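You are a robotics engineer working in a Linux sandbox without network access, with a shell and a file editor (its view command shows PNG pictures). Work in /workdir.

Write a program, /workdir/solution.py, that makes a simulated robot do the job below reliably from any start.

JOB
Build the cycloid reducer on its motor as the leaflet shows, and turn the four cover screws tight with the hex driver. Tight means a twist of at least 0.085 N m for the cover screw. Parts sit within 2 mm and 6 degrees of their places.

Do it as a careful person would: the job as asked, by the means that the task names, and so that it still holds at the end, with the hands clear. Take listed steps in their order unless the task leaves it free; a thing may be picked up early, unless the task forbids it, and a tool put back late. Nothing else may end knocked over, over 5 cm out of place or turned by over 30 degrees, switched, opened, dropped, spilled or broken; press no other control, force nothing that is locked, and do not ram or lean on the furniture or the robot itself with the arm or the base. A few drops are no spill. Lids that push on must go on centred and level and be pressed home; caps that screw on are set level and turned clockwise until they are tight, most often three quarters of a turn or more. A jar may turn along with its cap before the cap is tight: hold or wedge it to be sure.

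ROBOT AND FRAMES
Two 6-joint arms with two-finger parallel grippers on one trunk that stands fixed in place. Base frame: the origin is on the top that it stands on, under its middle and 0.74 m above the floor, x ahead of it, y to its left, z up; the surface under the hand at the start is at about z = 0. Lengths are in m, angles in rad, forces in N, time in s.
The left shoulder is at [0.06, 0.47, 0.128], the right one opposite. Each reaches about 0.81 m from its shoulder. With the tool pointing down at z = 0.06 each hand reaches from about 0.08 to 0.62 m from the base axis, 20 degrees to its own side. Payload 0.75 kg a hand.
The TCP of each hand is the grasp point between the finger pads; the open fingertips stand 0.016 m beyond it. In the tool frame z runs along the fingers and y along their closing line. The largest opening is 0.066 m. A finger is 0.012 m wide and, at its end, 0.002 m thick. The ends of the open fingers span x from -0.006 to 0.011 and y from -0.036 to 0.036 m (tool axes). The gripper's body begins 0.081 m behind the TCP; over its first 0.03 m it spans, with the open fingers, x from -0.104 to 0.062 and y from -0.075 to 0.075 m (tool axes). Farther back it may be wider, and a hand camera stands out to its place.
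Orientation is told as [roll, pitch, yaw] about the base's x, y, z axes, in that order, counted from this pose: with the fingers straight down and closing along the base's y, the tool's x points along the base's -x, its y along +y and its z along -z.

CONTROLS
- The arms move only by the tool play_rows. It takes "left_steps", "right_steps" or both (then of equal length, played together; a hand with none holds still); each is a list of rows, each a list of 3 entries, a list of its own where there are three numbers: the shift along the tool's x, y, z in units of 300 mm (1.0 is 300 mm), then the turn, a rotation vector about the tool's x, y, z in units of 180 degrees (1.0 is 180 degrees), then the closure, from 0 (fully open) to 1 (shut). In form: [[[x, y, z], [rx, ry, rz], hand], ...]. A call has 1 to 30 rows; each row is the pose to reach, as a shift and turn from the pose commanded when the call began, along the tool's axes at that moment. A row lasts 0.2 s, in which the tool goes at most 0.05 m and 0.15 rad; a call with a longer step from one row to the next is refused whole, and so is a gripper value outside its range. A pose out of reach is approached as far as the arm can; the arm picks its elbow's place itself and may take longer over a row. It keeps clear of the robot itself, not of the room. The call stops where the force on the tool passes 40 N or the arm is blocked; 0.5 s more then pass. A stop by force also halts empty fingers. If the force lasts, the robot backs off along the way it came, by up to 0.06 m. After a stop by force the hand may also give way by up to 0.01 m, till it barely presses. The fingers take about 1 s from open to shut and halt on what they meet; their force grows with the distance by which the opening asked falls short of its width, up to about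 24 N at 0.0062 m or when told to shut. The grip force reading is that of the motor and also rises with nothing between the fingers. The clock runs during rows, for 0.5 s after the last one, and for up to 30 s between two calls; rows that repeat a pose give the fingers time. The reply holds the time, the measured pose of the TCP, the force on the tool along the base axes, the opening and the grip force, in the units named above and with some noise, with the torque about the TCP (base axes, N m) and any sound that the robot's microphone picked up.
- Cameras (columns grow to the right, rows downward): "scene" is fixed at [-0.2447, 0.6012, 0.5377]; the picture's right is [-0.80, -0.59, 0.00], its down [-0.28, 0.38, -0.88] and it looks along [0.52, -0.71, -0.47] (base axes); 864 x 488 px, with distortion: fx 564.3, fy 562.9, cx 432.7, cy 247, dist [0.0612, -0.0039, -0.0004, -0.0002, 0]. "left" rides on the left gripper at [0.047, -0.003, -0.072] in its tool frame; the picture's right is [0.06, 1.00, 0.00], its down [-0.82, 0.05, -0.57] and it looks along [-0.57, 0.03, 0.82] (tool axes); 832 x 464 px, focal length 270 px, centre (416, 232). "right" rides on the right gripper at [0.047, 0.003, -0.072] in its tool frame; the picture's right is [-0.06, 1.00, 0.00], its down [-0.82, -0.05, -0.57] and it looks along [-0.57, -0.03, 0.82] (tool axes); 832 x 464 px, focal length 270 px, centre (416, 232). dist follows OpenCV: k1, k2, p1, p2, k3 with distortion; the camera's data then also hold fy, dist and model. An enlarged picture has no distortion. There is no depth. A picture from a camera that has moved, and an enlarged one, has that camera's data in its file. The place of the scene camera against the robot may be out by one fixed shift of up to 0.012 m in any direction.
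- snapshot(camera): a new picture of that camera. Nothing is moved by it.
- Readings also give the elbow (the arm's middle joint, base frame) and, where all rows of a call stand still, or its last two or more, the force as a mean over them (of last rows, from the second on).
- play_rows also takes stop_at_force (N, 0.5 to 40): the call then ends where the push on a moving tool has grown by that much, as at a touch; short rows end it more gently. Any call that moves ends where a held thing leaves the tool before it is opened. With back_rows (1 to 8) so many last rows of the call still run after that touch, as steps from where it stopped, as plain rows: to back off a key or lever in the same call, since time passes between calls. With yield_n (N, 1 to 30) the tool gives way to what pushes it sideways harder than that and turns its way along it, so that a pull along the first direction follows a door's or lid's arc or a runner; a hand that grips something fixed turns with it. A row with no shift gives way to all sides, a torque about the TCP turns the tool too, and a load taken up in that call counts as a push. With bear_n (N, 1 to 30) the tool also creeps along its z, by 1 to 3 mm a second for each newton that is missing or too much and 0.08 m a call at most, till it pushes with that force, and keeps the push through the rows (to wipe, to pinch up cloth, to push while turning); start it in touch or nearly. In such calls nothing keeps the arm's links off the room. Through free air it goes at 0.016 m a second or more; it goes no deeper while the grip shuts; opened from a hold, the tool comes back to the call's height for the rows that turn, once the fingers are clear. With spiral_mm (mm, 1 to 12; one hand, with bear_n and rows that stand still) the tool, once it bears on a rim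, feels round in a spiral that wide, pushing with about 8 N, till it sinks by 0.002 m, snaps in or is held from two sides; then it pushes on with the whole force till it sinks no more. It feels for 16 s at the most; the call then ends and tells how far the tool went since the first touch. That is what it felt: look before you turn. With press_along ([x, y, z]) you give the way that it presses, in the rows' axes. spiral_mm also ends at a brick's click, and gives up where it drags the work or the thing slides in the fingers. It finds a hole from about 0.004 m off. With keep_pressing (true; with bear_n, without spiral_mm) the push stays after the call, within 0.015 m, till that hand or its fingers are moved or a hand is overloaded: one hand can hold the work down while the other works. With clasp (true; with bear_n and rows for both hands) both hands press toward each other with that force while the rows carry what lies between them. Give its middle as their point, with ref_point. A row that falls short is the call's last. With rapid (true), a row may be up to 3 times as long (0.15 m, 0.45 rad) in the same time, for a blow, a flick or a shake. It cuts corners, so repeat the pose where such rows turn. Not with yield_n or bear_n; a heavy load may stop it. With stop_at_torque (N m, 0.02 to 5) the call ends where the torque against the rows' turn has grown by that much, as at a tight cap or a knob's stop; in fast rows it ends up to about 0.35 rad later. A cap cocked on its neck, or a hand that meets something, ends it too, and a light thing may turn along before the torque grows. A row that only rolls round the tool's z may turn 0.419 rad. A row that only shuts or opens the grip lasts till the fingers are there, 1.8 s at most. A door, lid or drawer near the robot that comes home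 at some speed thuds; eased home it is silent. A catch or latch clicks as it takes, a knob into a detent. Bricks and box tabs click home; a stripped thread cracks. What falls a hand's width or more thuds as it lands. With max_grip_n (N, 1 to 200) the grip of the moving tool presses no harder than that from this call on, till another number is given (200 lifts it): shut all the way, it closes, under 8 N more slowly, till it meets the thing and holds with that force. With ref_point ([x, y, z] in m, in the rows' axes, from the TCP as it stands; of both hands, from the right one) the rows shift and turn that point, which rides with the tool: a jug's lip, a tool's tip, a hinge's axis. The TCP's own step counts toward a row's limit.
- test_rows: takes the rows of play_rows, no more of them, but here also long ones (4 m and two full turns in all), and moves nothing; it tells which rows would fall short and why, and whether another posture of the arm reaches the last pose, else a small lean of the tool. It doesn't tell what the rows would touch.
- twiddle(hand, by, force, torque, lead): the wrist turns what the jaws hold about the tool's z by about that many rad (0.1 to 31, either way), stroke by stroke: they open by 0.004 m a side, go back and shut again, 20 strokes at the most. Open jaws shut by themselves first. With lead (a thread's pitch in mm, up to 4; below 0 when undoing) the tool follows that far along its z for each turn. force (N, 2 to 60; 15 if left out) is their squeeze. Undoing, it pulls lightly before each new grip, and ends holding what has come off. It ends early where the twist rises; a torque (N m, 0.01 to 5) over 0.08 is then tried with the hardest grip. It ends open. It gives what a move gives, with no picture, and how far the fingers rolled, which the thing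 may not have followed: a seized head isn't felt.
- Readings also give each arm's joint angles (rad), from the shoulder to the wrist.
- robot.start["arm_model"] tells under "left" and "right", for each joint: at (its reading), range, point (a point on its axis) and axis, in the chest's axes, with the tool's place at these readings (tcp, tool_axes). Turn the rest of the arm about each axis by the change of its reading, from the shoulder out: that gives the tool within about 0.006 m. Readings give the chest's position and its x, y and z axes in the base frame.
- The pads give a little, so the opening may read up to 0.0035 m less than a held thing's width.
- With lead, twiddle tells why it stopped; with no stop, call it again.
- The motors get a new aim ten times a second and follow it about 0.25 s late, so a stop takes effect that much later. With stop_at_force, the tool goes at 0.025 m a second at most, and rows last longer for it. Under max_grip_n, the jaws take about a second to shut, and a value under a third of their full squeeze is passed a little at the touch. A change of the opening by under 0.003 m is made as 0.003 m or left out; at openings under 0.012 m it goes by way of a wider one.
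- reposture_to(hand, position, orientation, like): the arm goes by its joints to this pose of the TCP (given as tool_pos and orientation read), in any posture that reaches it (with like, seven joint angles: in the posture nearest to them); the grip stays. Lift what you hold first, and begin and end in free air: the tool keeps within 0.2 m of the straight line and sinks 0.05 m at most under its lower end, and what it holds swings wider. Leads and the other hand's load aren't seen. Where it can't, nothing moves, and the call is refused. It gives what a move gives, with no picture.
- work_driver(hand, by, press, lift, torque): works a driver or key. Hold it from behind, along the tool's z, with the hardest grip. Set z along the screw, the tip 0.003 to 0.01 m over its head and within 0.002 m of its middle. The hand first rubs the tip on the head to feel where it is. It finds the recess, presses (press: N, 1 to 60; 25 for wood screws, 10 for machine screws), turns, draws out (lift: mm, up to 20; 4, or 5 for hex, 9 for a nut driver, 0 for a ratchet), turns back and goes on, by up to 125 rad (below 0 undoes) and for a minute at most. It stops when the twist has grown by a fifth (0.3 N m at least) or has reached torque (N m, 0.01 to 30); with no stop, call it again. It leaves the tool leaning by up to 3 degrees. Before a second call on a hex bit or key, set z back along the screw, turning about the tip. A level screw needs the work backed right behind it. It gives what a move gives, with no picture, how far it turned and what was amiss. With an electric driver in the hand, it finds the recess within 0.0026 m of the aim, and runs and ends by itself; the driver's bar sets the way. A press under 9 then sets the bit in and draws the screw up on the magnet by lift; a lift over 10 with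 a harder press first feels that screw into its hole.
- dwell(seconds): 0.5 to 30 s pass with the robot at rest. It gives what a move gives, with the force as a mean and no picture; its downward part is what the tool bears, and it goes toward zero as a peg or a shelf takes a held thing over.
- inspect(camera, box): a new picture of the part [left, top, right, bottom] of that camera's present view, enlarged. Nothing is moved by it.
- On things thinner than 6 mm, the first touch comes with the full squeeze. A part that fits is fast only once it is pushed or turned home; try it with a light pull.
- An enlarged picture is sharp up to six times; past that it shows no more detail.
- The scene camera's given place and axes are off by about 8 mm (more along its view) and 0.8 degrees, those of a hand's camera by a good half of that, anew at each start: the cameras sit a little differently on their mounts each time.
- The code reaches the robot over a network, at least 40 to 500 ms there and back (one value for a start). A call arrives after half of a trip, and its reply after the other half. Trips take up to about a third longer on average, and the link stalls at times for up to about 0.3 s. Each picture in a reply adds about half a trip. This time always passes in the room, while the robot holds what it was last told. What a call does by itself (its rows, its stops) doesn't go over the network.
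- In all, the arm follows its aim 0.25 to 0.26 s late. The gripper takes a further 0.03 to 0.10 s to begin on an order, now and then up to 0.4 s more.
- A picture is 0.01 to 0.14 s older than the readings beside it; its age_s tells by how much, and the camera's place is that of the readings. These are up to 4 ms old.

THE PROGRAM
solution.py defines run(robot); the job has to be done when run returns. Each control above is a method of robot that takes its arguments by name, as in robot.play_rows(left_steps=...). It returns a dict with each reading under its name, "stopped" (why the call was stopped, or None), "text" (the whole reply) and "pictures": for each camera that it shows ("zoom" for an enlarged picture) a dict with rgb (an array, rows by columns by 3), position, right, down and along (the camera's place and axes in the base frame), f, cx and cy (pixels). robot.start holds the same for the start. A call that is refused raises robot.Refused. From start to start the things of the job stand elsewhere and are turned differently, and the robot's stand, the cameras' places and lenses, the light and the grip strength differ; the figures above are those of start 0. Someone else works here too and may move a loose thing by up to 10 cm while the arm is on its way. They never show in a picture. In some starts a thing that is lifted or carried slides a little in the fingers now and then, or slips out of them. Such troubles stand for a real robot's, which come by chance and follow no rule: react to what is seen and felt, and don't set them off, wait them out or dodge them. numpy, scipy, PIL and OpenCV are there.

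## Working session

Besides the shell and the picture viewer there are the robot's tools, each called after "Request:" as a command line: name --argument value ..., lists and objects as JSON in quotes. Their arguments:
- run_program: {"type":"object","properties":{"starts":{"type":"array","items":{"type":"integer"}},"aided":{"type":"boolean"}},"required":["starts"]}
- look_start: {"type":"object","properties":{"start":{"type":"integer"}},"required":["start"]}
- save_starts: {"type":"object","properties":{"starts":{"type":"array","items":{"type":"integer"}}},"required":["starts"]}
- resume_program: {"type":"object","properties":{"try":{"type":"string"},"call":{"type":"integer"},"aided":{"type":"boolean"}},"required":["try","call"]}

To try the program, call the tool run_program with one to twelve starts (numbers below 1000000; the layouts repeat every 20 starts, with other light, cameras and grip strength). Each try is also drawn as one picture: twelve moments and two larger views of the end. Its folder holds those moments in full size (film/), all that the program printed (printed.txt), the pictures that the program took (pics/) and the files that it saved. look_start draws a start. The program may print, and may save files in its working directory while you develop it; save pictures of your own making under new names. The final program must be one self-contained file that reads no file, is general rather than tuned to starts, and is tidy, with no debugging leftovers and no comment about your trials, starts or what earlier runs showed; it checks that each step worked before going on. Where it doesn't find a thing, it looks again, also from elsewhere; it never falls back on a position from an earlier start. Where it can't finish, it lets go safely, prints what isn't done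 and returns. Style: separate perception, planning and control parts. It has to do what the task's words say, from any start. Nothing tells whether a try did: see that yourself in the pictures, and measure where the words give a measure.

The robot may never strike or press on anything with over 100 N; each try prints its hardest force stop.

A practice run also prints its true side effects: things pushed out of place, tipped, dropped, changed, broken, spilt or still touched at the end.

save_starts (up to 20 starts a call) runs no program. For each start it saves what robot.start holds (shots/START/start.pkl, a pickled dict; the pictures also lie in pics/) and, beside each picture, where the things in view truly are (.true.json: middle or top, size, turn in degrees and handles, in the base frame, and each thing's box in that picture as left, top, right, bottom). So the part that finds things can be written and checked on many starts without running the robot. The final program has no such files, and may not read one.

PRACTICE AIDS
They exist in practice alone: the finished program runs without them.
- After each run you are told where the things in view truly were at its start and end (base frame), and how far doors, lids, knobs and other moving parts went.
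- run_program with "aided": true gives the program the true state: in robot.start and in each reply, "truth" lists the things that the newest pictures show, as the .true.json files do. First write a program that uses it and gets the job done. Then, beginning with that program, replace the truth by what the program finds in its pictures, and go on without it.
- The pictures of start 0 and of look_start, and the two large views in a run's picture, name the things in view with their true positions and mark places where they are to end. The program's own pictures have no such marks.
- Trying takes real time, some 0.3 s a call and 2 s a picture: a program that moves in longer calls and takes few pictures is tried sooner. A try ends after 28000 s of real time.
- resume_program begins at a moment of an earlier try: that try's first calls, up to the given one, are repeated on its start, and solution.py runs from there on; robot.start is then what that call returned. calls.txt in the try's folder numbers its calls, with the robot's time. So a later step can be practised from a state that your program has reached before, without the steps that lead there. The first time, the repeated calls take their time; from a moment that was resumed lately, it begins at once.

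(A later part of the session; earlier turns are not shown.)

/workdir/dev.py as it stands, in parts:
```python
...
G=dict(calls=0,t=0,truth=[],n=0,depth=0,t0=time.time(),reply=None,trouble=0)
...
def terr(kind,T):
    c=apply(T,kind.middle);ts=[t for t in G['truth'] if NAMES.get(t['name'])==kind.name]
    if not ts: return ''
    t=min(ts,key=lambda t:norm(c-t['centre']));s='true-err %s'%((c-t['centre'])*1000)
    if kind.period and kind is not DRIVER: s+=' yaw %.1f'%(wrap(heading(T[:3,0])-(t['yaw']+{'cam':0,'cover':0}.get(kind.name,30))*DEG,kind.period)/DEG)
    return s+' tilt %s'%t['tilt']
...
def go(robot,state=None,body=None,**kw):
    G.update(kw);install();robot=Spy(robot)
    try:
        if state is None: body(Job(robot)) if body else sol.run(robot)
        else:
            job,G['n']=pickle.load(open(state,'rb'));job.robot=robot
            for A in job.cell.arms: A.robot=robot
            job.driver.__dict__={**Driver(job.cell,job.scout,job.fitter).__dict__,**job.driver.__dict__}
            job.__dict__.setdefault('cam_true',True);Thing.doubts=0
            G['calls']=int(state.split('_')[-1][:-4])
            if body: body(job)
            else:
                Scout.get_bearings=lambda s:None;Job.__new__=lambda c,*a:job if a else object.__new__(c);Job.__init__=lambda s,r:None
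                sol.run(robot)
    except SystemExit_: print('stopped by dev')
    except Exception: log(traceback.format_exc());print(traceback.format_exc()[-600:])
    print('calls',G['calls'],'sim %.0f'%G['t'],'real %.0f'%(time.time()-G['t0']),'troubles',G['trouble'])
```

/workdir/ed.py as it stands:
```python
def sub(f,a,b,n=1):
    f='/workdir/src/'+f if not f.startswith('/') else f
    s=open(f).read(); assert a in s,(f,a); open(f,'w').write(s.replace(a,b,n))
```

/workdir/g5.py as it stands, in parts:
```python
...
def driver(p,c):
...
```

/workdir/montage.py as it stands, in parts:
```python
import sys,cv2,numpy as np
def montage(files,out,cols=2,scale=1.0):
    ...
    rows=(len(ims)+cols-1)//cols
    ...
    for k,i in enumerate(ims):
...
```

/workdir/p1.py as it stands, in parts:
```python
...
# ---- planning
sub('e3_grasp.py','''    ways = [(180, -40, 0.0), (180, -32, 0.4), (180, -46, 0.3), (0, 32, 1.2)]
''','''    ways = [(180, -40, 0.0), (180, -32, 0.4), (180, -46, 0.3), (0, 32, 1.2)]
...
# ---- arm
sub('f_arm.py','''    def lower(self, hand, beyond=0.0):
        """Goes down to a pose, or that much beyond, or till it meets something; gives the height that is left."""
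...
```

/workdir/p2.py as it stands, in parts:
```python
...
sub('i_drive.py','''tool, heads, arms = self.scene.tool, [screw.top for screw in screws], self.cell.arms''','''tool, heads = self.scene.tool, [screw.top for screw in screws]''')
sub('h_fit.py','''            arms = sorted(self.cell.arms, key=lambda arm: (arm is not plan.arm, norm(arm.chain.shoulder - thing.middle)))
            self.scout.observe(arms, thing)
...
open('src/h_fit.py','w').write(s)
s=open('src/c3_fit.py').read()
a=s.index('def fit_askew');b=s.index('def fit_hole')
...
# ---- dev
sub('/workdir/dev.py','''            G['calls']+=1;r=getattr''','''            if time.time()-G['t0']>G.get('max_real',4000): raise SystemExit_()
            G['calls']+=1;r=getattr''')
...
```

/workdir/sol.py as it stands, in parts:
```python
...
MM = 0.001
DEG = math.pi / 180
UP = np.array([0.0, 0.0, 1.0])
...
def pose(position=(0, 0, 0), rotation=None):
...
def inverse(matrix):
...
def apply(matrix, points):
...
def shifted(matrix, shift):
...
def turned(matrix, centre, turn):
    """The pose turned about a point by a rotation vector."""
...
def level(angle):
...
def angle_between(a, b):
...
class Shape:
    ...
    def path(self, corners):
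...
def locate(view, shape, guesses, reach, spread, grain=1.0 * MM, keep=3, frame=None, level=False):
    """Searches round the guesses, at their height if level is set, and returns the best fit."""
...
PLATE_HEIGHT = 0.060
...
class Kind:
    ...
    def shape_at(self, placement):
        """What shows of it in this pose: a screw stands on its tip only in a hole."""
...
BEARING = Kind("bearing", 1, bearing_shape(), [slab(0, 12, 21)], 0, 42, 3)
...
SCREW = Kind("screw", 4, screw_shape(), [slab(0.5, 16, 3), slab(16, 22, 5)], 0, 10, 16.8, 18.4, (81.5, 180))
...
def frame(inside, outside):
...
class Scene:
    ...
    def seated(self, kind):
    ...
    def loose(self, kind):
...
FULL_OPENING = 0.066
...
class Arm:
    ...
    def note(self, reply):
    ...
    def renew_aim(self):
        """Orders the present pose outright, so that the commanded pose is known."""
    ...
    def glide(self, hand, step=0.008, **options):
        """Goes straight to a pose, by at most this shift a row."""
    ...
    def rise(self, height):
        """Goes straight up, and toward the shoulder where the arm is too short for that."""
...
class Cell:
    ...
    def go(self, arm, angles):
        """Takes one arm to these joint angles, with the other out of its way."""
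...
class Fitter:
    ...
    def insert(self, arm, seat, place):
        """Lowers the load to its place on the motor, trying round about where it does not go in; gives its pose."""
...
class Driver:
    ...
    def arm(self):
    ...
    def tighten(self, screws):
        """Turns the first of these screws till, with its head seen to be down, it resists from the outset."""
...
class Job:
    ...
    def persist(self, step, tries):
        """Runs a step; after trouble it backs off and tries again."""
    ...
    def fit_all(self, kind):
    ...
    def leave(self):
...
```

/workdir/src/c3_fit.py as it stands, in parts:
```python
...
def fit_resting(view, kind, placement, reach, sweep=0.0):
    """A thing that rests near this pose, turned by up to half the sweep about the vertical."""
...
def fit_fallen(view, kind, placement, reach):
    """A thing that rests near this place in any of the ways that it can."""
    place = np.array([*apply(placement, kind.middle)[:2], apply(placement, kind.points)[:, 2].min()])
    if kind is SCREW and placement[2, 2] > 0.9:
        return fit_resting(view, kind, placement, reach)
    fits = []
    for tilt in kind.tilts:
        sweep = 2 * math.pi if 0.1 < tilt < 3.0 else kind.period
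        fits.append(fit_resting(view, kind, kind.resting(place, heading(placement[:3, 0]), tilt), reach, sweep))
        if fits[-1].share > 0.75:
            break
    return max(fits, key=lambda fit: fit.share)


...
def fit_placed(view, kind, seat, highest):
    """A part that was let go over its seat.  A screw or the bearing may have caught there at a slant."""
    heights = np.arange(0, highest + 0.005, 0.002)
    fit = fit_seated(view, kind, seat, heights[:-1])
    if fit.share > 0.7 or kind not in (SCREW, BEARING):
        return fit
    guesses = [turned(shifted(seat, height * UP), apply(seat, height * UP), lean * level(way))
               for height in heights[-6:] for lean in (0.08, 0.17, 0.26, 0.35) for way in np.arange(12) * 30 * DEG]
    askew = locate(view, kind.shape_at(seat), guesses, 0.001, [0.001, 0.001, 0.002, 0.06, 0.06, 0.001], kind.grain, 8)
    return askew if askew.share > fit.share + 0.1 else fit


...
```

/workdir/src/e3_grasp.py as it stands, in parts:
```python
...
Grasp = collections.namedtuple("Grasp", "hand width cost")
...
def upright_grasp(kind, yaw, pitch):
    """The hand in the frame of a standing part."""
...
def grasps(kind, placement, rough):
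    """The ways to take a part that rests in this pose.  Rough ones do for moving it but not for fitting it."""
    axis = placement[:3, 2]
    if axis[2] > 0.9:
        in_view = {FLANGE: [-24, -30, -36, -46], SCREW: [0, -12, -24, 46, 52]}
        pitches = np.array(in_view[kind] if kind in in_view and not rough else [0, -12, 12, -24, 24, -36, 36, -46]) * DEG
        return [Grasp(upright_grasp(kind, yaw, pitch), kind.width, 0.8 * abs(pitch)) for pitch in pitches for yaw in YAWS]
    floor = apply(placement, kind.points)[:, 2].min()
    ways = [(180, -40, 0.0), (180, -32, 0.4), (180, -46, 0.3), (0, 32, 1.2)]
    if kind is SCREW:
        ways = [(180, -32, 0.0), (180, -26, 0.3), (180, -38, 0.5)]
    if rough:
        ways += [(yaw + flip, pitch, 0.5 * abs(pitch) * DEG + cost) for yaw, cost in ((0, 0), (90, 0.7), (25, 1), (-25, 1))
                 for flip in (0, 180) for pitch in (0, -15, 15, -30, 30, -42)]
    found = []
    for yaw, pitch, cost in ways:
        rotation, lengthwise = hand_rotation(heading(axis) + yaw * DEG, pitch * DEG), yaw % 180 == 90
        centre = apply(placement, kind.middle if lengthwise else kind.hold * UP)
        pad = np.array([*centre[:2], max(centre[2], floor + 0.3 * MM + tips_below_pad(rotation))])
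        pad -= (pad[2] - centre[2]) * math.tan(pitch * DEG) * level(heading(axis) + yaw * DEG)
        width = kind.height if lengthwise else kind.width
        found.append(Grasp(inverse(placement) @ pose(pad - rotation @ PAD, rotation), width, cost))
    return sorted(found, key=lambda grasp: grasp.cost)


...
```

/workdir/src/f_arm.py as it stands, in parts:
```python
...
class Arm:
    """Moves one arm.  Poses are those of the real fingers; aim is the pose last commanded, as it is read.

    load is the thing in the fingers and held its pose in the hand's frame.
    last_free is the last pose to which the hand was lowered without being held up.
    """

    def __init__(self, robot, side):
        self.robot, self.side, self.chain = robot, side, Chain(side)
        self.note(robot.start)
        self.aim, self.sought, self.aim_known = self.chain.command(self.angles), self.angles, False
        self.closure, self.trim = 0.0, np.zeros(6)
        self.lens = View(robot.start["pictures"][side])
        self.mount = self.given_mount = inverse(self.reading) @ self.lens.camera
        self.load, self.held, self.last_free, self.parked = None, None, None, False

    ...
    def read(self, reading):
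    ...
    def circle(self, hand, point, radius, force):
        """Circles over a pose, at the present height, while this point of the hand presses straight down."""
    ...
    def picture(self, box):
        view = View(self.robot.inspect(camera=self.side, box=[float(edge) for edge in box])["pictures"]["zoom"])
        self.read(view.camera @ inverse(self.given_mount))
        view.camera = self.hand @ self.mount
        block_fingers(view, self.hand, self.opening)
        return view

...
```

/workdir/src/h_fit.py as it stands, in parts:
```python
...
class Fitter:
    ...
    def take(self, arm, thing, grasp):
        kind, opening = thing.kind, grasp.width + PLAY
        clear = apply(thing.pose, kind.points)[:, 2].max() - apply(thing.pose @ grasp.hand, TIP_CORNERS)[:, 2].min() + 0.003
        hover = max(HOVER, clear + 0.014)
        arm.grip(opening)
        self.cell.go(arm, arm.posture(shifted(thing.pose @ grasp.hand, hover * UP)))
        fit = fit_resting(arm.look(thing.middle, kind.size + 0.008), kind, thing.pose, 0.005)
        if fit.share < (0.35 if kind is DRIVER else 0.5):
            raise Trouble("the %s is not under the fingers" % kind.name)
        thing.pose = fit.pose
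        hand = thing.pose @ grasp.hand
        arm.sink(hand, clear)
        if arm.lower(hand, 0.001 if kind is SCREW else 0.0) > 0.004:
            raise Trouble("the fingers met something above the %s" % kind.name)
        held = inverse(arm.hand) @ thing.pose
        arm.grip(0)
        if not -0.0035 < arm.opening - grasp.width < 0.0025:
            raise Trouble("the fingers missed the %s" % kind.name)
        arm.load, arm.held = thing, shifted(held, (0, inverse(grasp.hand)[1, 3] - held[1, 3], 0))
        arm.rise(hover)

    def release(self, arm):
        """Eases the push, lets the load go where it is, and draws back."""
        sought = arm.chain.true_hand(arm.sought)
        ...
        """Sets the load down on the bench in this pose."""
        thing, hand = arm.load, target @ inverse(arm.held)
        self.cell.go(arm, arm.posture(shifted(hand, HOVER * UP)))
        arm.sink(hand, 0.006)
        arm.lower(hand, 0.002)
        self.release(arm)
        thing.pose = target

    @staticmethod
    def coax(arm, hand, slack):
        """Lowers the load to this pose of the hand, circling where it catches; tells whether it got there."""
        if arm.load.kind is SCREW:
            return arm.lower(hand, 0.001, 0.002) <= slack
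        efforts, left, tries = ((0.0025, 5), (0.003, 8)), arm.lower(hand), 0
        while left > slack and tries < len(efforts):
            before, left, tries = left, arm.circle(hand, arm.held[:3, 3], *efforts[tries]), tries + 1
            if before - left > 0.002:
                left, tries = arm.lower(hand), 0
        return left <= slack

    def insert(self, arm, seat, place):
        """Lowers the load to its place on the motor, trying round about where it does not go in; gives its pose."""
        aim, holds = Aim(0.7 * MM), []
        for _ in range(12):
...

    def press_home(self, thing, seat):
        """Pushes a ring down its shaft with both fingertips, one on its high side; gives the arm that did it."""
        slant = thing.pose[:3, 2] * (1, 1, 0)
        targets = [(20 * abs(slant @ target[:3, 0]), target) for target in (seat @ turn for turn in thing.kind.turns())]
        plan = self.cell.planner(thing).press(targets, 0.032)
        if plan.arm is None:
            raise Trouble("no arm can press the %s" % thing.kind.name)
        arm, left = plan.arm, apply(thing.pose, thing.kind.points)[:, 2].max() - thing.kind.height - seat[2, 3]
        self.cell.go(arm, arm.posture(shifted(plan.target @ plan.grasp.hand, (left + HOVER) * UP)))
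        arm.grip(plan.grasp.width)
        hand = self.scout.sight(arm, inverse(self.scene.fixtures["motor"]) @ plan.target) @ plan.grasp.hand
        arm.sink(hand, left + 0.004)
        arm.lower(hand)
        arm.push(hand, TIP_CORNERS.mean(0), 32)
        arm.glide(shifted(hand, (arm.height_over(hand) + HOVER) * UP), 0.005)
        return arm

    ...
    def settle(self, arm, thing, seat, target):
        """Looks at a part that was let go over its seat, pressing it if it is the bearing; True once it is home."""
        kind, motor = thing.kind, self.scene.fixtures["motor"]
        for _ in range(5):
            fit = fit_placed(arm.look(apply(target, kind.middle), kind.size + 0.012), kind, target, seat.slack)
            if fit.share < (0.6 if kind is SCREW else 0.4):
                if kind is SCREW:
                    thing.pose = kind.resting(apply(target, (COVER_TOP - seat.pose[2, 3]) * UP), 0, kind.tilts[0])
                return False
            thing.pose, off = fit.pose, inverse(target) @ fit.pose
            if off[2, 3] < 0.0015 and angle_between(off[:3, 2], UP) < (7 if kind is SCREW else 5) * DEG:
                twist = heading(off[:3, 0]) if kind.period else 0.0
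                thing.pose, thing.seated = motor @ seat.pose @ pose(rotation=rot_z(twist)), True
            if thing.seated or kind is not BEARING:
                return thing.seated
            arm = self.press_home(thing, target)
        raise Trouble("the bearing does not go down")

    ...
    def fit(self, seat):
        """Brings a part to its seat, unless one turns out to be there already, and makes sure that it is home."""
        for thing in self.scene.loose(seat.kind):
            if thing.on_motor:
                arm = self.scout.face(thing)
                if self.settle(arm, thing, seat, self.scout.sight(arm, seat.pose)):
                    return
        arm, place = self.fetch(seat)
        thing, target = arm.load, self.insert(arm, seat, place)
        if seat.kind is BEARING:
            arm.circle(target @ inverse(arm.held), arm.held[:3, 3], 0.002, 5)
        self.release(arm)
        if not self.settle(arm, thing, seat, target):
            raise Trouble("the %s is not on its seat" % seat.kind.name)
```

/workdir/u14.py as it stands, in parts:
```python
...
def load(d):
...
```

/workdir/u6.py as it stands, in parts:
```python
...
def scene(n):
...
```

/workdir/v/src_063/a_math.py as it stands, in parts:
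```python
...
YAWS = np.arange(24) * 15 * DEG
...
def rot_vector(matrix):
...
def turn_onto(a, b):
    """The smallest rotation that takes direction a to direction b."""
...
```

```bash
cd /workdir
python3 - <<'E'
from ed import sub
sub('f_arm.py','''    last_free is the last pose to which the hand was lowered without being held up.
''','''    last_free is the last pose to which the hand was lowered without being held up.
    The place that comes with a picture is off from the readings by lens_shift, which is fixed in the base frame.
''')
sub('f_arm.py','''        self.mount = self.given_mount = inverse(self.reading) @ self.lens.camera
''','''        seat = np.array([47.5, -2.85 * self.chain.outward, -71.6]) * MM
        self.lens_shift = self.lens.camera[:3, 3] - apply(self.reading, seat)
        self.mount = self.given_mount = inverse(self.reading) @ shifted(self.lens.camera, -self.lens_shift)
''')
sub('f_arm.py','self.read(view.camera @ inverse(self.given_mount))','self.read(shifted(view.camera, -self.lens_shift) @ inverse(self.given_mount))')
sub('c3_fit.py','''    """A thing that rests near this place in any of the ways that it can."""
    place = np.array([*apply(placement, kind.middle)[:2], apply(placement, kind.points)[:, 2].min()])
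    if kind is SCREW and placement[2, 2] > 0.9:
        return fit_resting(view, kind, placement, reach)
    fits = []
''','''    """A thing that rests near this place in any of the ways that it can, or is caught over its seat."""
    if kind in (SCREW, BEARING) and placement[2, 3] > PLATE_HEIGHT and placement[2, 2] > 0.6:
        return fit_resting(view, kind, placement, reach)
    place, fits = np.array([*apply(placement, kind.middle)[:2], apply(placement, kind.points)[:, 2].min()]), []
''')
sub('c3_fit.py','''    guesses = [turned(shifted(seat, height * UP), apply(seat, height * UP), lean * level(way))
               for height in heights[-6:] for lean in (0.08, 0.17, 0.26, 0.35) for way in np.arange(12) * 30 * DEG]
    askew = locate(view, kind.shape_at(seat), guesses, 0.001, [0.001, 0.001, 0.002, 0.06, 0.06, 0.001], kind.grain, 8)
''','''    leans, reach = ((0.08, 0.17, 0.26, 0.35), 0.001) if kind is SCREW else (np.arange(0.1, 0.9, 0.15), 0.005)
    guesses = [turned(shifted(seat, height * UP), apply(seat, height * UP), lean * level(way))
               for height in heights[-7 if kind is SCREW else -10::2] for lean in leans for way in np.arange(12) * 30 * DEG]
    askew = locate(view, kind.shape_at(seat), guesses, reach, [reach, reach, 0.002, 0.06, 0.06, 0.001], kind.grain, 8)
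''')
sub('c3_fit.py','heights[-7 if kind is SCREW else -10::2]','(heights[-6:] if kind is SCREW else heights[-11::2])')
sub('e3_grasp.py','    if axis[2] > 0.9:\n        in_view','    if axis[2] > 0.6:\n        in_view')
sub('h_fit.py','''            thing.pose, off = fit.pose, inverse(target) @ fit.pose
            if off[2, 3] < 0.0015 and angle_between(off[:3, 2], UP) < (7 if kind is SCREW else 5) * DEG:
''','''            thing.pose, off = fit.pose, inverse(target) @ fit.pose
            slant = angle_between(off[:3, 2], UP)
            if off[2, 3] < 0.0015 and slant < (7 if kind is SCREW else 5) * DEG:
''')
sub('h_fit.py','if thing.seated or kind is not BEARING:','if thing.seated or kind is not BEARING or slant > 12 * DEG:')
sub('h_fit.py','''            arm.circle(target @ inverse(arm.held), arm.held[:3, 3], 0.002, 5)
''','''            self.centre_ring(arm, target @ inverse(arm.held))
''')
sub('h_fit.py','''    def press_home(self''','''    @staticmethod
    def centre_ring(arm, hand):
        """Circles with the bearing on the end of its shaft till it is past the chamfer."""
        for radius, force in ((0.002, 5), (0.003, 7), (0.0035, 9)):
            if arm.circle(hand, arm.held[:3, 3], radius, force) < 0.026:
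                break

    def press_home(self''')
sub('/workdir/dev.py',"Thing.doubts=0","Thing.doubts=0;Arm.lens_shift=np.zeros(3)")
E
python3 build.py && cat > u47.py <<'E'
from dev import *
import glob
for f in sorted(glob.glob('runs/06[34]*/fits/*placed_bearing.pkl')):
    n,a,kw,P,G['truth']=pickle.load(open(f,'rb'));tr=[t for t in G['truth'] if 'bearing' in t['name']]
    if not tr or tr[0]['tilt']<3: continue
    t=time.process_time();r=fit_placed(*a);print(f[5:17],f[-22:-19],'%.2f'%r.share,'tilt %.0f'%(angle_between(r.pose[:3,2],UP)/DEG),terr(BEARING,r.pose),'%.1fs'%(time.process_time()-t))
E
python3 u47.py | head -20
```

```text
064_start128 032 0.79 tilt 9 true-err [ 5.6 -4.6 -0.9] tilt 9 0.9s
064_start137 039 0.84 tilt 28 true-err [19.4 -0.2 -1.1] tilt 27 0.8s
064_start137 041 0.45 tilt 49 true-err [19.8 -0.2 -0.1] tilt 48 0.8s
064_start137 043 0.47 tilt 47 true-err [19.7  0.  -0. ] tilt 48 0.8s
064_start137 046 0.82 tilt 48 true-err [19.6  0.2 -0.6] tilt 48 0.8s
```

```bash
cd /workdir && cat > solution.py <<'E'
import sys; sys.path.insert(0,'/workdir')
import dev
from sol import *
def body(job):
    for A in job.cell.arms:
        A.note(job.robot.start);A.aim_known=False;A.closure=1-A.opening/FULL_OPENING;A.sought=A.angles;A.parked=False;A.renew_aim()
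    job.cell.active=job.cell.arms[0]
    job.scene.loose(BEARING)[0].pose=job.scene.fixtures['motor']@pose(0.047*UP)
    job.fit_all(BEARING);job.leave()
def run(robot): dev.go(robot,state='/workdir/runs/064_start137/state_133.pkl',body=body,max_trouble=4,max_real=900)
E
```

```text
(no output)
```

Request:
resume_program --try "064_start137" --call 190 --aided true

```text
start 137: the program ran to its end; ended at 493 s after 166 calls; force stops 1, the hardest at 40 N; side effects: none; picture: runs/068_start137/film.png
truly, at the start (base frame, m): ring roller middle [0.373, -0.024, 0.008], turned 62.0 degrees; ring roller middle [0.152, 0.17, 0.008], turned -2.0 degrees; ring roller middle [0.066, 0.063, 0.008], turned -165.0 degrees; ring roller middle [0.413, 0.368, 0.008], turned 93.0 degrees; ring roller middle [0.404, -0.062, 0.008], turned -166.0 degrees; ring roller middle [0.189, 0.311, 0.008], turned 177.0 degrees; ring roller middle [0.138, 0.238, 0.008], turned -139.0 degrees; eccentric cam middle [0.249, 0.243, 0.009], turned 10.0 degrees; cycloid disc middle [0.231, 0.405, 0.009], turned 103.0 degrees; output flange middle [0.103, -0.051, 0.025], turned 150.0 degrees; output bearing middle [0.336, -0.109, 0.006], turned 37.0 degrees; reducer cover middle [0.398, -0.318, 0.01], turned 157.0 degrees; cover screw middle [0.178, -0.03, 0.004], turned 24.0 degrees; cover screw middle [0.144, 0.063, 0.004], turned 95.0 degrees; cover screw middle [0.107, -0.302, 0.004], turned -75.0 degrees; cover screw middle [0.271, -0.296, 0.004], turned -28.0 degrees
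truly, at the end (base frame, m): ring roller middle [0.373, -0.024, 0.008], turned 62.0 degrees; ring roller middle [0.152, 0.17, 0.008], turned -2.0 degrees; ring roller middle [0.066, 0.063, 0.008], turned -165.0 degrees; ring roller middle [0.413, 0.368, 0.008], turned 93.0 degrees; ring roller middle [0.404, -0.062, 0.008], turned -166.0 degrees; ring roller middle [0.189, 0.311, 0.008], turned 177.0 degrees; ring roller middle [0.138, 0.238, 0.008], turned -139.0 degrees; eccentric cam middle [0.249, 0.243, 0.009], turned 10.0 degrees; cycloid disc middle [0.231, 0.405, 0.009], turned 103.0 degrees; output flange middle [0.27, 0.02, 0.085], turned 123.0 degrees; output bearing middle [0.277, 0.018, 0.11], turned 45.0 degrees; reducer cover middle [0.398, -0.318, 0.01], turned 157.0 degrees; cover screw middle [0.178, -0.03, 0.004], turned 24.0 degrees; cover screw middle [0.144, 0.063, 0.004], turned 95.0 degrees; cover screw middle [0.107, -0.302, 0.004], turned -75.0 degrees; cover screw middle [0.271, -0.296, 0.004], turned -28.0 degrees
Trying again, since the bearing is not on its seat
Trying again, since the bearing is not where it was seen
Trying again, since the bearing is not where it was seen
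Trying again, since no bearing is to be seen
Trying again, since no bearing is to be seen
stopped by dev
calls 299 sim 492 real 404 troubles 5
```

```bash
cd /workdir && cut -c1-160 runs/068*/log.txt | head -60
```

```text
[135 287s] fit ===== bearing 0
[139 292s]  035_assembly 0.67/1459 [ 0.3  0.  -0.1  0.   0.  -0. ]  0.1s
[140 292s]  036_placed_bearing 0.70/442 [ 7.6  1.1 20.3 -8.3 47.3 -3.7] true-err [20.4  0.1 -0.9] tilt 48 0.8s
[142 296s]  037_fallen_bearing 0.68/442 [-0.4 -0.2  0.3  0.  -0.  -0.1] true-err [20.  -0.1 -0.6] tilt 48 0.1s
[142 296s]  take left bearing at [297.  21. 108.] lean 42 cost 0.2
[145 300s]   038_resting_bearing 0.77/368 [-0.4 -0.2 -0.  -0.   0.1 -0.2] true-err [19.6 -0.3 -0.6] tilt 48 0.1s
[148 303s]   sink -> [-0.1 -0.   0.8  0.1  0.1 -0.2] trim [ 0.3 -0.1 -0.3]
[157 313s]   lower -> [ 0.7  0.5 -2.2 -0.1  0.2  0.2] F[3.8, -3.5, 0.5]
[159 316s]  take -> w 40.6
[160 320s]  insert left lean 12
[161 320s]   039_held_bearing 0.77/373 [-0.1  0.5  0.6 -0.6  0.1  0.1] true-err [19.9 -0.5 -0.3] tilt 0 0.1s
[162 320s]   040_assembly 0.54/981 [ 0.1 -0.2  0.1 -0.   0.1 -0. ]  0.1s
[165 324s]   sink -> [ 1.4 -5.2 13.9 -1.9 -1.3  0. ] trim [ -0.9   4.3 -14.8]
[174 335s]   lower -> [-5.3 -2.  10.  -0.2  0.2 -0.1] F[-1.8, 0.0, 25.6]
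[175 340s]  circle -> [-3.7 -0.8  8.   0.8  0.3 -0.4] F[-0.5, -1.5, 19.2] (0.002, 5)
[179 343s]  041_placed_bearing 0.39/337 [ 3.   0.4 24.6 18.8 45.9 -3. ] true-err [15.5  2.1  2.7] tilt 44 0.8s
[179 343s] TROUBLE Trouble('the bearing is not on its seat')
[208 375s] find_parts -> {'roller': 7, 'cam': 1, 'disc': 1, 'bearing': 1, 'cover': 1, 'screw': 4}
[208 375s] fit ===== bearing 0
[211 385s]  042_assembly 0.65/1472 [ 0.1  0.2 -0.1 -0.1  0.  -0.1]  0.1s
[212 385s]  043_placed_bearing 0.29/442 [ 9.4 -0.3 14.5  4.7 41.1  1.7] true-err [21.9  1.8 -7.6] tilt 44 0.8s
[214 387s]  044_fallen_bearing 0.13/442 [ 8.9 -3.   0.9  0.   0.   0. ] true-err [ 17.7  -1.8 -13. ] tilt 44 0.1s
[214 387s] TROUBLE Trouble('the bearing is not where it was seen')
[240 416s] find_parts -> {'roller': 7, 'cam': 1, 'disc': 1, 'bearing': 1, 'cover': 1, 'screw': 4}
[240 416s] fit ===== bearing 0
[244 427s]  045_assembly 0.70/1414 [ 0.2 -0.2  0.1 -0.1 -0.1 -0.1]  0.1s
[245 427s]  046_placed_bearing 0.33/442 [ 6.2 -4.2 12.3 13.6 39.8 -3. ] true-err [18.8 -2.4 -9.6] tilt 44 0.8s
[247 430s]  047_fallen_bearing 0.19/410 [14.7 -3.3 -1.8 -0.   0.   0. ] true-err [ 23.5  -2.1 -15.6] tilt 44 0.1s
[247 430s] TROUBLE Trouble('the bearing is not where it was seen')
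[274 462s] find_parts -> {'roller': 7, 'cam': 1, 'disc': 1, 'cover': 1, 'screw': 4}
[274 462s] TROUBLE Trouble('no bearing is to be seen')
[299 492s] find_parts -> {'roller': 7, 'cam': 1, 'disc': 1, 'cover': 1, 'screw': 4}
[299 492s] TROUBLE Trouble('no bearing is to be seen')
```

```bash
cd /workdir && python3 montage.py v/m.png 2 0.8 runs/068*/fits/038*.jpg runs/068*/fits/039*.jpg runs/068*/fits/040*.jpg runs/068*/fits/041*.jpg; python3 - <<'E'
from dev import *
import glob
for k in ('038','039','040','041'):
    n,a,kw,P,tr=pickle.load(open(glob.glob('runs/068*/fits/%s*.pkl'%k)[0],'rb'));print(k,P[:3,3]*1000,[(t['name'][7:],t['centre'],t['tilt'],t['yaw']) for t in tr if 'output' in t['name']])
E
```

```text
038 [292.2  20.1 104.4] [('flange', [0.27, 0.02, 0.085], 0, 149.0), ('bearing', [0.277, 0.021, 0.109], 48, 63.0)]
039 [287.9  19.4 129.7] [('flange', [0.281, 0.019, 0.114], 48, 126.0), ('bearing', [0.268, 0.02, 0.136], 0, 41.0)]
040 [289.5  19.8  60.1] [('flange', [0.281, 0.019, 0.114], 48, 126.0), ('bearing', [0.268, 0.02, 0.136], 0, 41.0)]
041 [288.3  22.  108.9] [('flange', [0.27, 0.02, 0.085], 0, 123.0), ('bearing', [0.277, 0.018, 0.11], 44, 45.0)]
```

View /workdir/v/m.png

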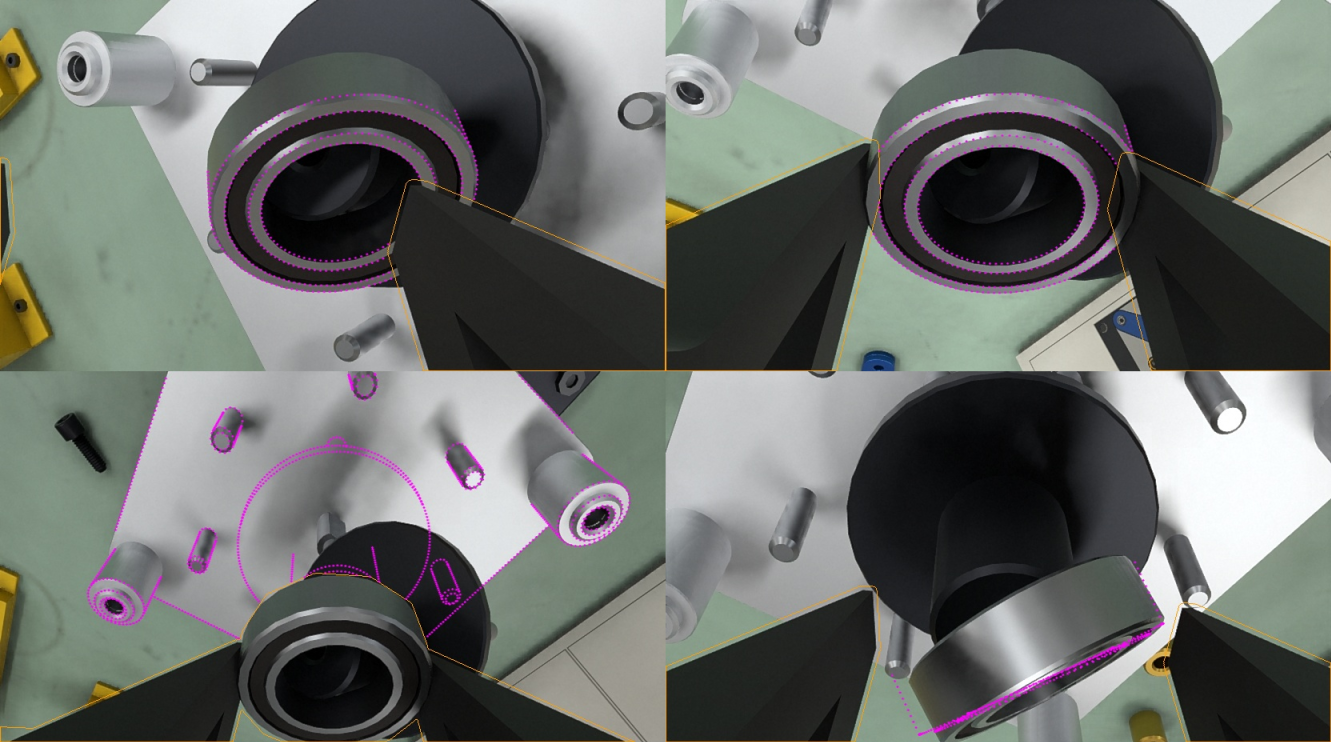

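Request:
resume_program --try "064_start137" --call 162 --aided true

```text
start 137: the program ran to its end; ended at 504 s after 184 calls; force stops 1, the hardest at 41 N; side effects: none; picture: runs/069_start137/film.png
truly, at the start (base frame, m): ring roller middle [0.373, -0.024, 0.008], turned 62.0 degrees; ring roller middle [0.152, 0.17, 0.008], turned -2.0 degrees; ring roller middle [0.066, 0.063, 0.008], turned -165.0 degrees; ring roller middle [0.413, 0.368, 0.008], turned 93.0 degrees; ring roller middle [0.404, -0.062, 0.008], turned -166.0 degrees; ring roller middle [0.189, 0.311, 0.008], turned 177.0 degrees; ring roller middle [0.138, 0.238, 0.008], turned -139.0 degrees; eccentric cam middle [0.249, 0.243, 0.009], turned 10.0 degrees; cycloid disc middle [0.231, 0.405, 0.009], turned 103.0 degrees; output flange middle [0.103, -0.051, 0.025], turned 150.0 degrees; output bearing middle [0.336, -0.109, 0.006], turned 37.0 degrees; reducer cover middle [0.398, -0.318, 0.01], turned 157.0 degrees; cover screw middle [0.178, -0.03, 0.004], turned 24.0 degrees; cover screw middle [0.144, 0.063, 0.004], turned 95.0 degrees; cover screw middle [0.107, -0.302, 0.004], turned -75.0 degrees; cover screw middle [0.271, -0.296, 0.004], turned -28.0 degrees
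truly, at the end (base frame, m): ring roller middle [0.373, -0.024, 0.008], turned 62.0 degrees; ring roller middle [0.152, 0.17, 0.008], turned -2.0 degrees; ring roller middle [0.066, 0.063, 0.008], turned -165.0 degrees; ring roller middle [0.413, 0.368, 0.008], turned 93.0 degrees; ring roller middle [0.404, -0.062, 0.008], turned -166.0 degrees; ring roller middle [0.189, 0.311, 0.008], turned 177.0 degrees; ring roller middle [0.138, 0.238, 0.008], turned -139.0 degrees; eccentric cam middle [0.249, 0.243, 0.009], turned 10.0 degrees; cycloid disc middle [0.231, 0.405, 0.009], turned 103.0 degrees; output flange middle [0.27, 0.02, 0.085], turned 166.0 degrees; output bearing middle [0.27, 0.021, 0.087], turned 63.0 degrees; reducer cover middle [0.398, -0.318, 0.01], turned 157.0 degrees; cover screw middle [0.178, -0.03, 0.004], turned 24.0 degrees; cover screw middle [0.144, 0.063, 0.004], turned 95.0 degrees; cover screw middle [0.107, -0.302, 0.004], turned -75.0 degrees; cover screw middle [0.271, -0.296, 0.004], turned -28.0 degrees
Trying again, since the fingers met something above the bearing
Trying again, since the fingers met something above the bearing
calls 317 sim 504 real 430 troubles 2
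```

```bash
cd /workdir && cut -c1-160 runs/069*/log.txt | head -40
```

```text
[135 248s] fit ===== bearing 0
[140 261s]  035_assembly 0.65/1464 [-0.   0.1 -0.   0.   0.  -0. ]  0.2s
[141 261s]  036_placed_bearing 0.79/442 [ 4.7  0.9 23.  -6.6 26.4 -1.9] true-err [20.1 -0.1 -1.1] tilt 27 0.9s
[143 265s]  037_fallen_bearing 0.76/442 [ 0.2 -0.5 -0.2  0.  -0.   0. ] true-err [20.3 -0.5 -1.2] tilt 27 0.1s
[143 265s]  take left bearing at [294.  20. 111.] lean 27 cost 0.0
[146 271s]   038_resting_bearing 0.88/442 [-1.1  0.6  0.5  0.  -0.1  1.2] true-err [19.2  0.1 -0.8] tilt 27 0.1s
[149 274s]   sink -> [-0.6  0.5  2.8 -0.1  0.   0.2] trim [-0.9  0.3  2.7]
[154 280s]   lower -> [-0.7 -0.  13.3 -0.5 -0.1 -0.5] F[0.6, -0.8, 4.2]
[154 280s] TROUBLE Trouble('the fingers met something above the bearing')
[183 315s] find_parts -> {'roller': 7, 'cam': 1, 'disc': 1, 'bearing': 1, 'cover': 1, 'screw': 4}
[183 315s] fit ===== bearing 0
[186 325s]  039_assembly 0.63/1486 [ 0.1 -0.   0.1  0.  -0.1  0. ]  0.1s
[187 325s]  040_placed_bearing 0.78/442 [ 4.6  0.6 23.  -6.4 26.5 -1.3] true-err [20.1 -0.5 -1. ] tilt 27 0.9s
[189 327s]  041_fallen_bearing 0.78/442 [ 0.  -0.  -0.3 -0.   0.   0.1] true-err [20.1 -0.5 -1.3] tilt 27 0.1s
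[189 327s]  take left bearing at [294.  20. 111.] lean 27 cost 0.0
[192 334s]   042_resting_bearing 0.79/414 [-0.4  0.6  0.2 -0.   0.1  1.2] true-err [19.7  0.1 -1.1] tilt 27 0.1s
[195 337s]   sink -> [-0.7 -0.3 -0.3 -0.2  0.1  0. ] trim [-0.3  1.5  1.6]
[202 345s]   lower -> [ 0.7  0.6  4.7 -0.5 -0.   0.1] F[0.4, -0.5, 3.3]
[202 345s] TROUBLE Trouble('the fingers met something above the bearing')
[229 375s] find_parts -> {'roller': 7, 'cam': 1, 'disc': 1, 'bearing': 1, 'cover': 1, 'screw': 4}
[229 375s] fit ===== bearing 0
[232 385s]  043_assembly 0.62/1489 [ 0.1 -0.2 -0.1  0.1 -0.1  0. ]  0.1s
[233 385s]  044_placed_bearing 0.76/442 [ 4.7  0.7 22.9 -6.4 26.5 -1.3] true-err [20.2 -0.6 -1.2] tilt 27 0.9s
[235 387s]  045_fallen_bearing 0.76/442 [-0.   0.2  0.1 -0.   0.   0.1] true-err [20.2 -0.4 -1.2] tilt 27 0.1s
[235 387s]  take left bearing at [294.  21. 111.] lean 27 cost 0.0
[238 391s]   046_resting_bearing 0.80/442 [-0.5  0.3  0.5  0.  -0.  -1.7] true-err [19.7 -0.1 -0.7] tilt 27 0.1s
[241 394s]   sink -> [-0.5 -0.4  0.4 -0.  -0.  -0. ] trim [-0.   0.2  1.3]
[249 403s]   lower -> [ 0.6  0.6  2.8 -0.2  0.   0.1] F[-3.4, 4.0, -1.5]
[251 407s]  take -> w 41.1
[252 409s]  insert left lean 0
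[253 409s]   047_held_bearing 0.82/395 [-0.2 -0.7  0.5 -1.8  3.4  0.1] true-err [19.6 -0.6 -0.5] tilt 4 0.1s
[254 409s]   048_assembly 0.63/808 [-0.2 -0.3 -0.1 -0.2  0.  -0.1]  0.1s
[257 413s]   sink -> [-4.1 -4.9  4.7 -1.1 -0.3 -0.5] trim [ 5.3  2.5 -0.7]
[258 414s]   lower -> [-4.3 -4.6 36.6 -1.3 -0.4 -0.6] F[-1.4, -3.6, 10.4]
[259 419s]   circle -> [-4.7 -0.9 34.9  0.1  0.1 -0.5] F[-4.7, 4.2, 1.7] (0.0025, 5)
[260 423s]   circle -> [-6.6 -3.1 33.6  0.1  0.2 -0.6] F[0.5, -9.3, 13.2] (0.003, 8)
[262 424s]   049_held_bearing 0.82/389 [-0.  -0.   1.6 -1.2 -1.2  0.1] true-err [19.8 -0.9 -0.7] tilt 2 0.1s
[263 424s]   050_assembly 0.64/749 [ 0.  -0.4  0.  -0.2  0.  -0.1]  0.1s
[266 428s]   sink -> [-2.3 -1.5  5.  -0.4 -0.1 -0.2] trim [ 7.6  5.  -7.5]
[267 430s]   lower -> [-3.2 -2.2 36.3 -0.7 -0.4 -0.4] F[-0.3, -6.9, 18.7]
```

```bash
cd /workdir && python3 - <<'E'
from ed import sub
sub('e3_grasp.py','''        return [Grasp(upright_grasp(kind, yaw, pitch), kind.width, 0.8 * abs(pitch)) for pitch in pitches for yaw in YAWS]
''','''        yaws = [yaw for yaw in YAWS if abs(placement[2, :3] @ level(yaw + math.pi / 2)) < 0.12]
        return [Grasp(upright_grasp(kind, yaw, pitch), kind.width, 0.8 * abs(pitch)) for pitch in pitches for yaw in yaws]
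''')
sub('h_fit.py','''inverse(grasp.hand)[1, 3] - held[1, 3], 0))
        arm.rise(hover)''','''inverse(grasp.hand)[1, 3] - held[1, 3], 0))
        if kind is BEARING and thing.on_motor:  # caught askew, it would lift the flange: turn it level first
            righted = turned(thing.pose, thing.middle, rot_vector(turn_onto(thing.pose[:3, 2], UP)))
            arm.glide(shifted(righted, 0.007 * UP) @ inverse(arm.held), 0.001)
        arm.rise(hover)''')
E
grep -n "def hand_rotation" -A5 src/a_math.py; grep -n "def turn_onto" -A6 src/a_math.py; python3 build.py
```

```text
115:def hand_rotation(yaw, pitch=0.0):
116-    """Fingers down, leaning by pitch about their closing line, then turned by yaw."""
117-    return rot_z(yaw) @ rot_y(pitch) @ FINGERS_DOWN
118-
119-
110:def turn_onto(a, b):
111-    """The smallest rotation that takes direction a to direction b."""
112-    return rot(unit(np.cross(a, b)) * angle_between(a, b))
113-
114-
115-def hand_rotation(yaw, pitch=0.0):
116-    """Fingers down, leaning by pitch about their closing line, then turned by yaw."""
```

Request:
resume_program --try "064_start137" --call 162 --aided true

```text
start 137: the program ran to its end; ended at 341 s after 66 calls; force stops 1, the hardest at 42 N; side effects: none; picture: runs/070_start137/film.png
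truly, at the start (base frame, m): ring roller middle [0.373, -0.024, 0.008], turned 62.0 degrees; ring roller middle [0.152, 0.17, 0.008], turned -2.0 degrees; ring roller middle [0.066, 0.063, 0.008], turned -165.0 degrees; ring roller middle [0.413, 0.368, 0.008], turned 93.0 degrees; ring roller middle [0.404, -0.062, 0.008], turned -166.0 degrees; ring roller middle [0.189, 0.311, 0.008], turned 177.0 degrees; ring roller middle [0.138, 0.238, 0.008], turned -139.0 degrees; eccentric cam middle [0.249, 0.243, 0.009], turned 10.0 degrees; cycloid disc middle [0.231, 0.405, 0.009], turned 103.0 degrees; output flange middle [0.103, -0.051, 0.025], turned 150.0 degrees; output bearing middle [0.336, -0.109, 0.006], turned 37.0 degrees; reducer cover middle [0.398, -0.318, 0.01], turned 157.0 degrees; cover screw middle [0.178, -0.03, 0.004], turned 24.0 degrees; cover screw middle [0.144, 0.063, 0.004], turned 95.0 degrees; cover screw middle [0.107, -0.302, 0.004], turned -75.0 degrees; cover screw middle [0.271, -0.296, 0.004], turned -28.0 degrees
truly, at the end (base frame, m): ring roller middle [0.373, -0.024, 0.008], turned 62.0 degrees; ring roller middle [0.152, 0.17, 0.008], turned -2.0 degrees; ring roller middle [0.066, 0.063, 0.008], turned -165.0 degrees; ring roller middle [0.413, 0.368, 0.008], turned 93.0 degrees; ring roller middle [0.404, -0.062, 0.008], turned -166.0 degrees; ring roller middle [0.189, 0.311, 0.008], turned 177.0 degrees; ring roller middle [0.138, 0.238, 0.008], turned -139.0 degrees; eccentric cam middle [0.249, 0.243, 0.009], turned 10.0 degrees; cycloid disc middle [0.231, 0.405, 0.009], turned 103.0 degrees; output flange middle [0.27, 0.02, 0.085], turned 153.0 degrees; output bearing middle [0.27, 0.021, 0.087], turned 34.0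 degrees; reducer cover middle [0.398, -0.318, 0.01], turned 157.0 degrees; cover screw middle [0.178, -0.03, 0.004], turned 24.0 degrees; cover screw middle [0.144, 0.063, 0.004], turned 95.0 degrees; cover screw middle [0.107, -0.302, 0.004], turned -75.0 degrees; cover screw middle [0.271, -0.296, 0.004], turned -28.0 degrees
calls 199 sim 341 real 95 troubles 0
```

```bash
cd /workdir && cut -c1-160 runs/070*/log.txt | head -30
```

```text
[135 248s] fit ===== bearing 0
[140 261s]  035_assembly 0.67/1462 [ 0.2 -0.  -0.1 -0.   0.1 -0. ]  0.1s
[141 261s]  036_placed_bearing 0.79/442 [ 4.7  0.9 23.  -6.5 26.5 -1.8] true-err [20.2 -0.2 -1.1] tilt 27 0.9s
[143 265s]  037_fallen_bearing 0.78/442 [-0.2 -0.2  0.2  0.  -0.1  0.3] true-err [20.1 -0.4 -0.9] tilt 27 0.1s
[143 265s]  take left bearing at [294.  21. 111.] lean 27 cost 0.0
[146 270s]   038_resting_bearing 0.90/442 [-0.8  0.2 -0.1  0.  -0.2 -0.5] true-err [19.2 -0.2 -1. ] tilt 27 0.1s
[149 274s]   sink -> [-0.7  1.2  0.8  0.4  0.1  0.1] trim [-0.8  0.5 -1.1]
[157 283s]   lower -> [-0.9  0.2  2.6 -0.1  0.1 -0.2] F[0.2, -0.5, 3.5]
[160 289s]  take -> w 40.6
[161 291s]  insert left lean 0
[162 291s]   039_held_bearing 0.39/404 [ 2.4 -0.2 -2.2 -0.5 -2.   0. ] true-err [20.3 -0.2 -4.6] tilt 16 0.1s
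[162 291s]   040_held_bearing 0.82/374 [ 1.2 -0.   2.   0.4 15.  -0. ] true-err [19.1 -0.  -0.3] tilt 16 0.1s
[163 291s]   041_assembly 0.74/662 [-0.2 -0.1 -0.2 -0.2  0.1 -0. ]  0.1s
[166 294s]   sink -> [-0.5  0.3 -0.9 -0.1 -0.   0.1] trim [-0.1 -0.7  2.2]
[170 299s]   lower -> [ 1.5 -1.1 25.1 -0.7 -0.4 -0.1] F[1.1, -1.8, 8.4]
[171 304s]  circle -> [ 1.8 -0.6 24.4 -0.2 -0.1 -0. ] F[1.1, 0.2, -0.7] (0.002, 5)
[175 307s]  042_placed_bearing 0.74/422 [-0.9  0.4 23.8 -0.7 -3.   0. ] true-err [19.4 -0.6 -1.4] tilt 4 0.2s
[175 307s]  press_home 
[178 312s]   043_assembly 0.68/1263 [-0.  -0.1  0.  -0.3 -0.1 -0.1]  0.1s
[181 316s]   sink -> [ 0.7 -0.9  3.4 -0.2 -0.2  0.2] trim [-0.5 -0.2  0.6]
[184 320s]   lower -> [ 0.6 -0.6 23.3 -0.5 -0.3  0.2] F[4.1, -5.8, 10.4]
[195 332s]    TEXT play_rows stopped in row 1 (left hand): the force on the tool passed its limit at 42 N (the readings are from after the stop); the commanded 
[195 332s]   push -> [ 0.6 -0.5 -0.4  0.1 -0.1 -0.1] F[2.5, -6.2, 2.9]
[196 335s]  press_home -> left
[197 335s]  044_placed_bearing 0.60/442 [-0.1  0.  -1.1  0.1 -1.1  0. ] true-err [19.1 -1.  -0.4] tilt 1 0.9s
```

```bash
cd /workdir && cat > solution.py <<'E'
import sys; sys.path.insert(0,'/workdir')
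import dev
from sol import *
def body(job):
    s=job.scene.seated(SCREW)
    job.persist(lambda: job.driver.tighten(s),3);job.persist(job.leave,2)
def run(robot): dev.go(robot,state='/workdir/runs/052_start7/state_713.pkl',body=body,max_trouble=4,max_real=1100)
E
```

```text
(no output)
```

Request:
resume_program --try "052_start7" --call 713 --aided true

```text
start 7: the program ran to its end; ended at 1105 s after 84 calls; force stops 0; side effects: cy driver is still touched; picture: runs/071_start7/film.png
truly, at the start (base frame, m): ring roller middle [0.289, 0.204, 0.008], turned 95.0 degrees; ring roller middle [0.105, 0.031, 0.008], turned 150.0 degrees; ring roller middle [0.254, 0.285, 0.008], turned 132.0 degrees; ring roller middle [0.25, 0.156, 0.008], turned -78.0 degrees; ring roller middle [0.198, -0.041, 0.008], turned 46.0 degrees; ring roller middle [0.399, 0.146, 0.008], turned -45.0 degrees; ring roller middle [0.218, 0.205, 0.008], turned -95.0 degrees; eccentric cam middle [0.174, 0.303, 0.009], turned 152.0 degrees; cycloid disc middle [0.36, 0.274, 0.009], turned -89.0 degrees; output flange middle [0.18, 0.121, 0.025], turned -137.0 degrees; output bearing middle [0.403, -0.097, 0.006], turned -155.0 degrees; reducer cover middle [0.366, -0.41, 0.01], turned -76.0 degrees; cover screw middle [0.342, -0.152, 0.004], turned 65.0 degrees; cover screw middle [0.145, -0.05, 0.004], turned -11.0 degrees; cover screw middle [0.451, -0.193, 0.004], turned 16.0 degrees; cover screw middle [0.262, -0.106, 0.004], turned -166.0 degrees
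truly, at the end (base frame, m): ring roller middle [0.301, 0.06, 0.068], turned 82.0 degrees; ring roller middle [0.32, -0.024, 0.068], turned 120.0 degrees; ring roller middle [0.285, -0.007, 0.068], turned 114.0 degrees; ring roller middle [0.339, 0.06, 0.068], turned -78.0 degrees; ring roller middle [0.363, 0.03, 0.068], turned -66.0 degrees; ring roller middle [0.277, 0.03, 0.068], turned -98.0 degrees; cycloid disc middle [0.32, 0.018, 0.069], turned -91.0 degrees; output flange middle [0.32, 0.02, 0.086], turned -149.0 degrees; output bearing middle [0.32, 0.02, 0.088], turned -154.0 degrees; reducer cover middle [0.32, 0.021, 0.096], turned 0.0 degrees; cover screw middle [0.372, -0.032, 0.094], turned 171.0 degrees; cover screw middle [0.268, 0.072, 0.093], turned 74.0 degrees; cover screw middle [0.372, 0.072, 0.094], turned -167.0 degrees; cover screw middle [0.268, -0.032, 0.094], turned 165.0 degrees; stubby hex driver middle [0.268, 0.073, 0.18], turned 80.0 degrees; leaflet middle [0.579, 0.044, 0.133], turned -89.0 degrees
stopped by dev
calls 797 sim 1105 real 1100 troubles 0
```

```bash
cd /workdir && grep -v "held_driver" runs/071*/log.txt | cut -c1-170 | tail -42; grep -c OUT runs/071*/log.txt;  grep -c peck runs/071*/log.txt
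```

```text
[713 0s] tighten ===== 4 left
[716 992s]  116_fallen_driver 0.68/606 [ 0.8 -0.5 -0.3 -0.1 -0.   0.1]  0.1s
[716 992s]  take right driver at [ 281. -208.   67.] lean 35 cost 0.0
[719 998s]   117_resting_driver 0.66/322 [-0.6  0.9 -0.7  0.4  0.2  0.2]  0.1s
[722 1002s]   sink -> [-0.2 -0.   0.1  0.1 -0.   0.1] trim [-0.4 -1.1 -0.3]
[742 1025s]   lower -> [-0.9 -1.1 -1.2  0.  -0.  -0.1] F[-1.2, -3.3, 0.7]
[744 1028s]  take -> w 26.0
[749 1036s]   120_assembly 0.79/165 [ 0.4 -0.   0.8 -0.5  0.2 -0.1]  0.4s
[750 1036s]   121_seated_screw 0.83/193 [-0.3 -0.1  5.4  0.1 -0.5  0. ] true-err [-3.5 -2.3 -0.3] tilt 0 0.1s
[750 1036s]  sight -> left 5.4 T [0.105]
[755 1045s]  peck yaw 114 ([-1]) aim [0. 0.] poised [-1.4 -0.6] tip [-0.7  0.1 -4. ] in left 5.4 T [0.105] held [-0.  -0.1 -0.2 -0.2 -0.  -0. ] Q0.07 hy 142
[756 1046s]  turn -> 100 tip [-0.8  0.2 -3.8]  0.13
[762 1056s]  peck yaw 164 ([1]) aim [-0.2  0. ] poised [-0.9  0.7] tip [-1.6  0.1 -3.7] in left 5.4 T [0.105] held [ 0.4 -1.6  0.1 -1.3 -0.4  0.4] Q0.14 hy -168
[763 1058s]  turn -> 100 tip [-0.6  0.2 -3.3]  0.08
[769 1067s]  peck yaw 164 ([0]) aim [-0.4  0. ] poised [0.6 0. ] tip [0.1 1.3 0. ] OUT left 5.2 T [0.105] held [ 0.7 -3.4  0.3 -2.8 -0.7  0.6] Q0.07 hy -169
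[775 1075s]  peck yaw 160 ([-4]) aim [-0.4 -0.2] poised [0.1 1.2] tip [-0.1  1.   0.2] OUT left 5.2 T [0.105] held [ 0.2 -2.7  0.3 -2.2 -0.3  0.4] Q0.08 hy -172
[780 1079s]   127_assembly 0.76/200 [ 0.3  0.3  1.1 -0.4  0.3  0. ]  0.4s
[781 1079s]   128_seated_screw 0.84/193 [-0.3 -0.1  5.2  0.2 -0.5  0. ] true-err [-3.7 -2.  -0.1] tilt 0 0.1s
[781 1079s]  sight -> left 5.2 T [0.105]
[786 1086s]  peck yaw 164 ([0]) aim [-0.6 -0.2] poised [-1.2  0.6] tip [-0.8 -0.4 -4.1] in left 5.2 T [0.105] held [-0.8 -1.3  0.4 -1.2  0.5  0.2] Q0.12 hy -168
[787 1088s]  turn -> 100 tip [-1.  -1.  -3.7]  0.07
[793 1098s]  peck yaw 164 ([0]) aim [-0.6 -0.2] poised [0.  0.6] tip [-1.  -0.2 -4. ] in left 5.0 T [0.105] held [ 0.6 -3.6  0.5 -3.  -0.6  0.5] Q0.11 hy -168
[794 1100s]  turn -> 100 tip [ 0.6  0.8 -4.1]  0.06
2
6
```

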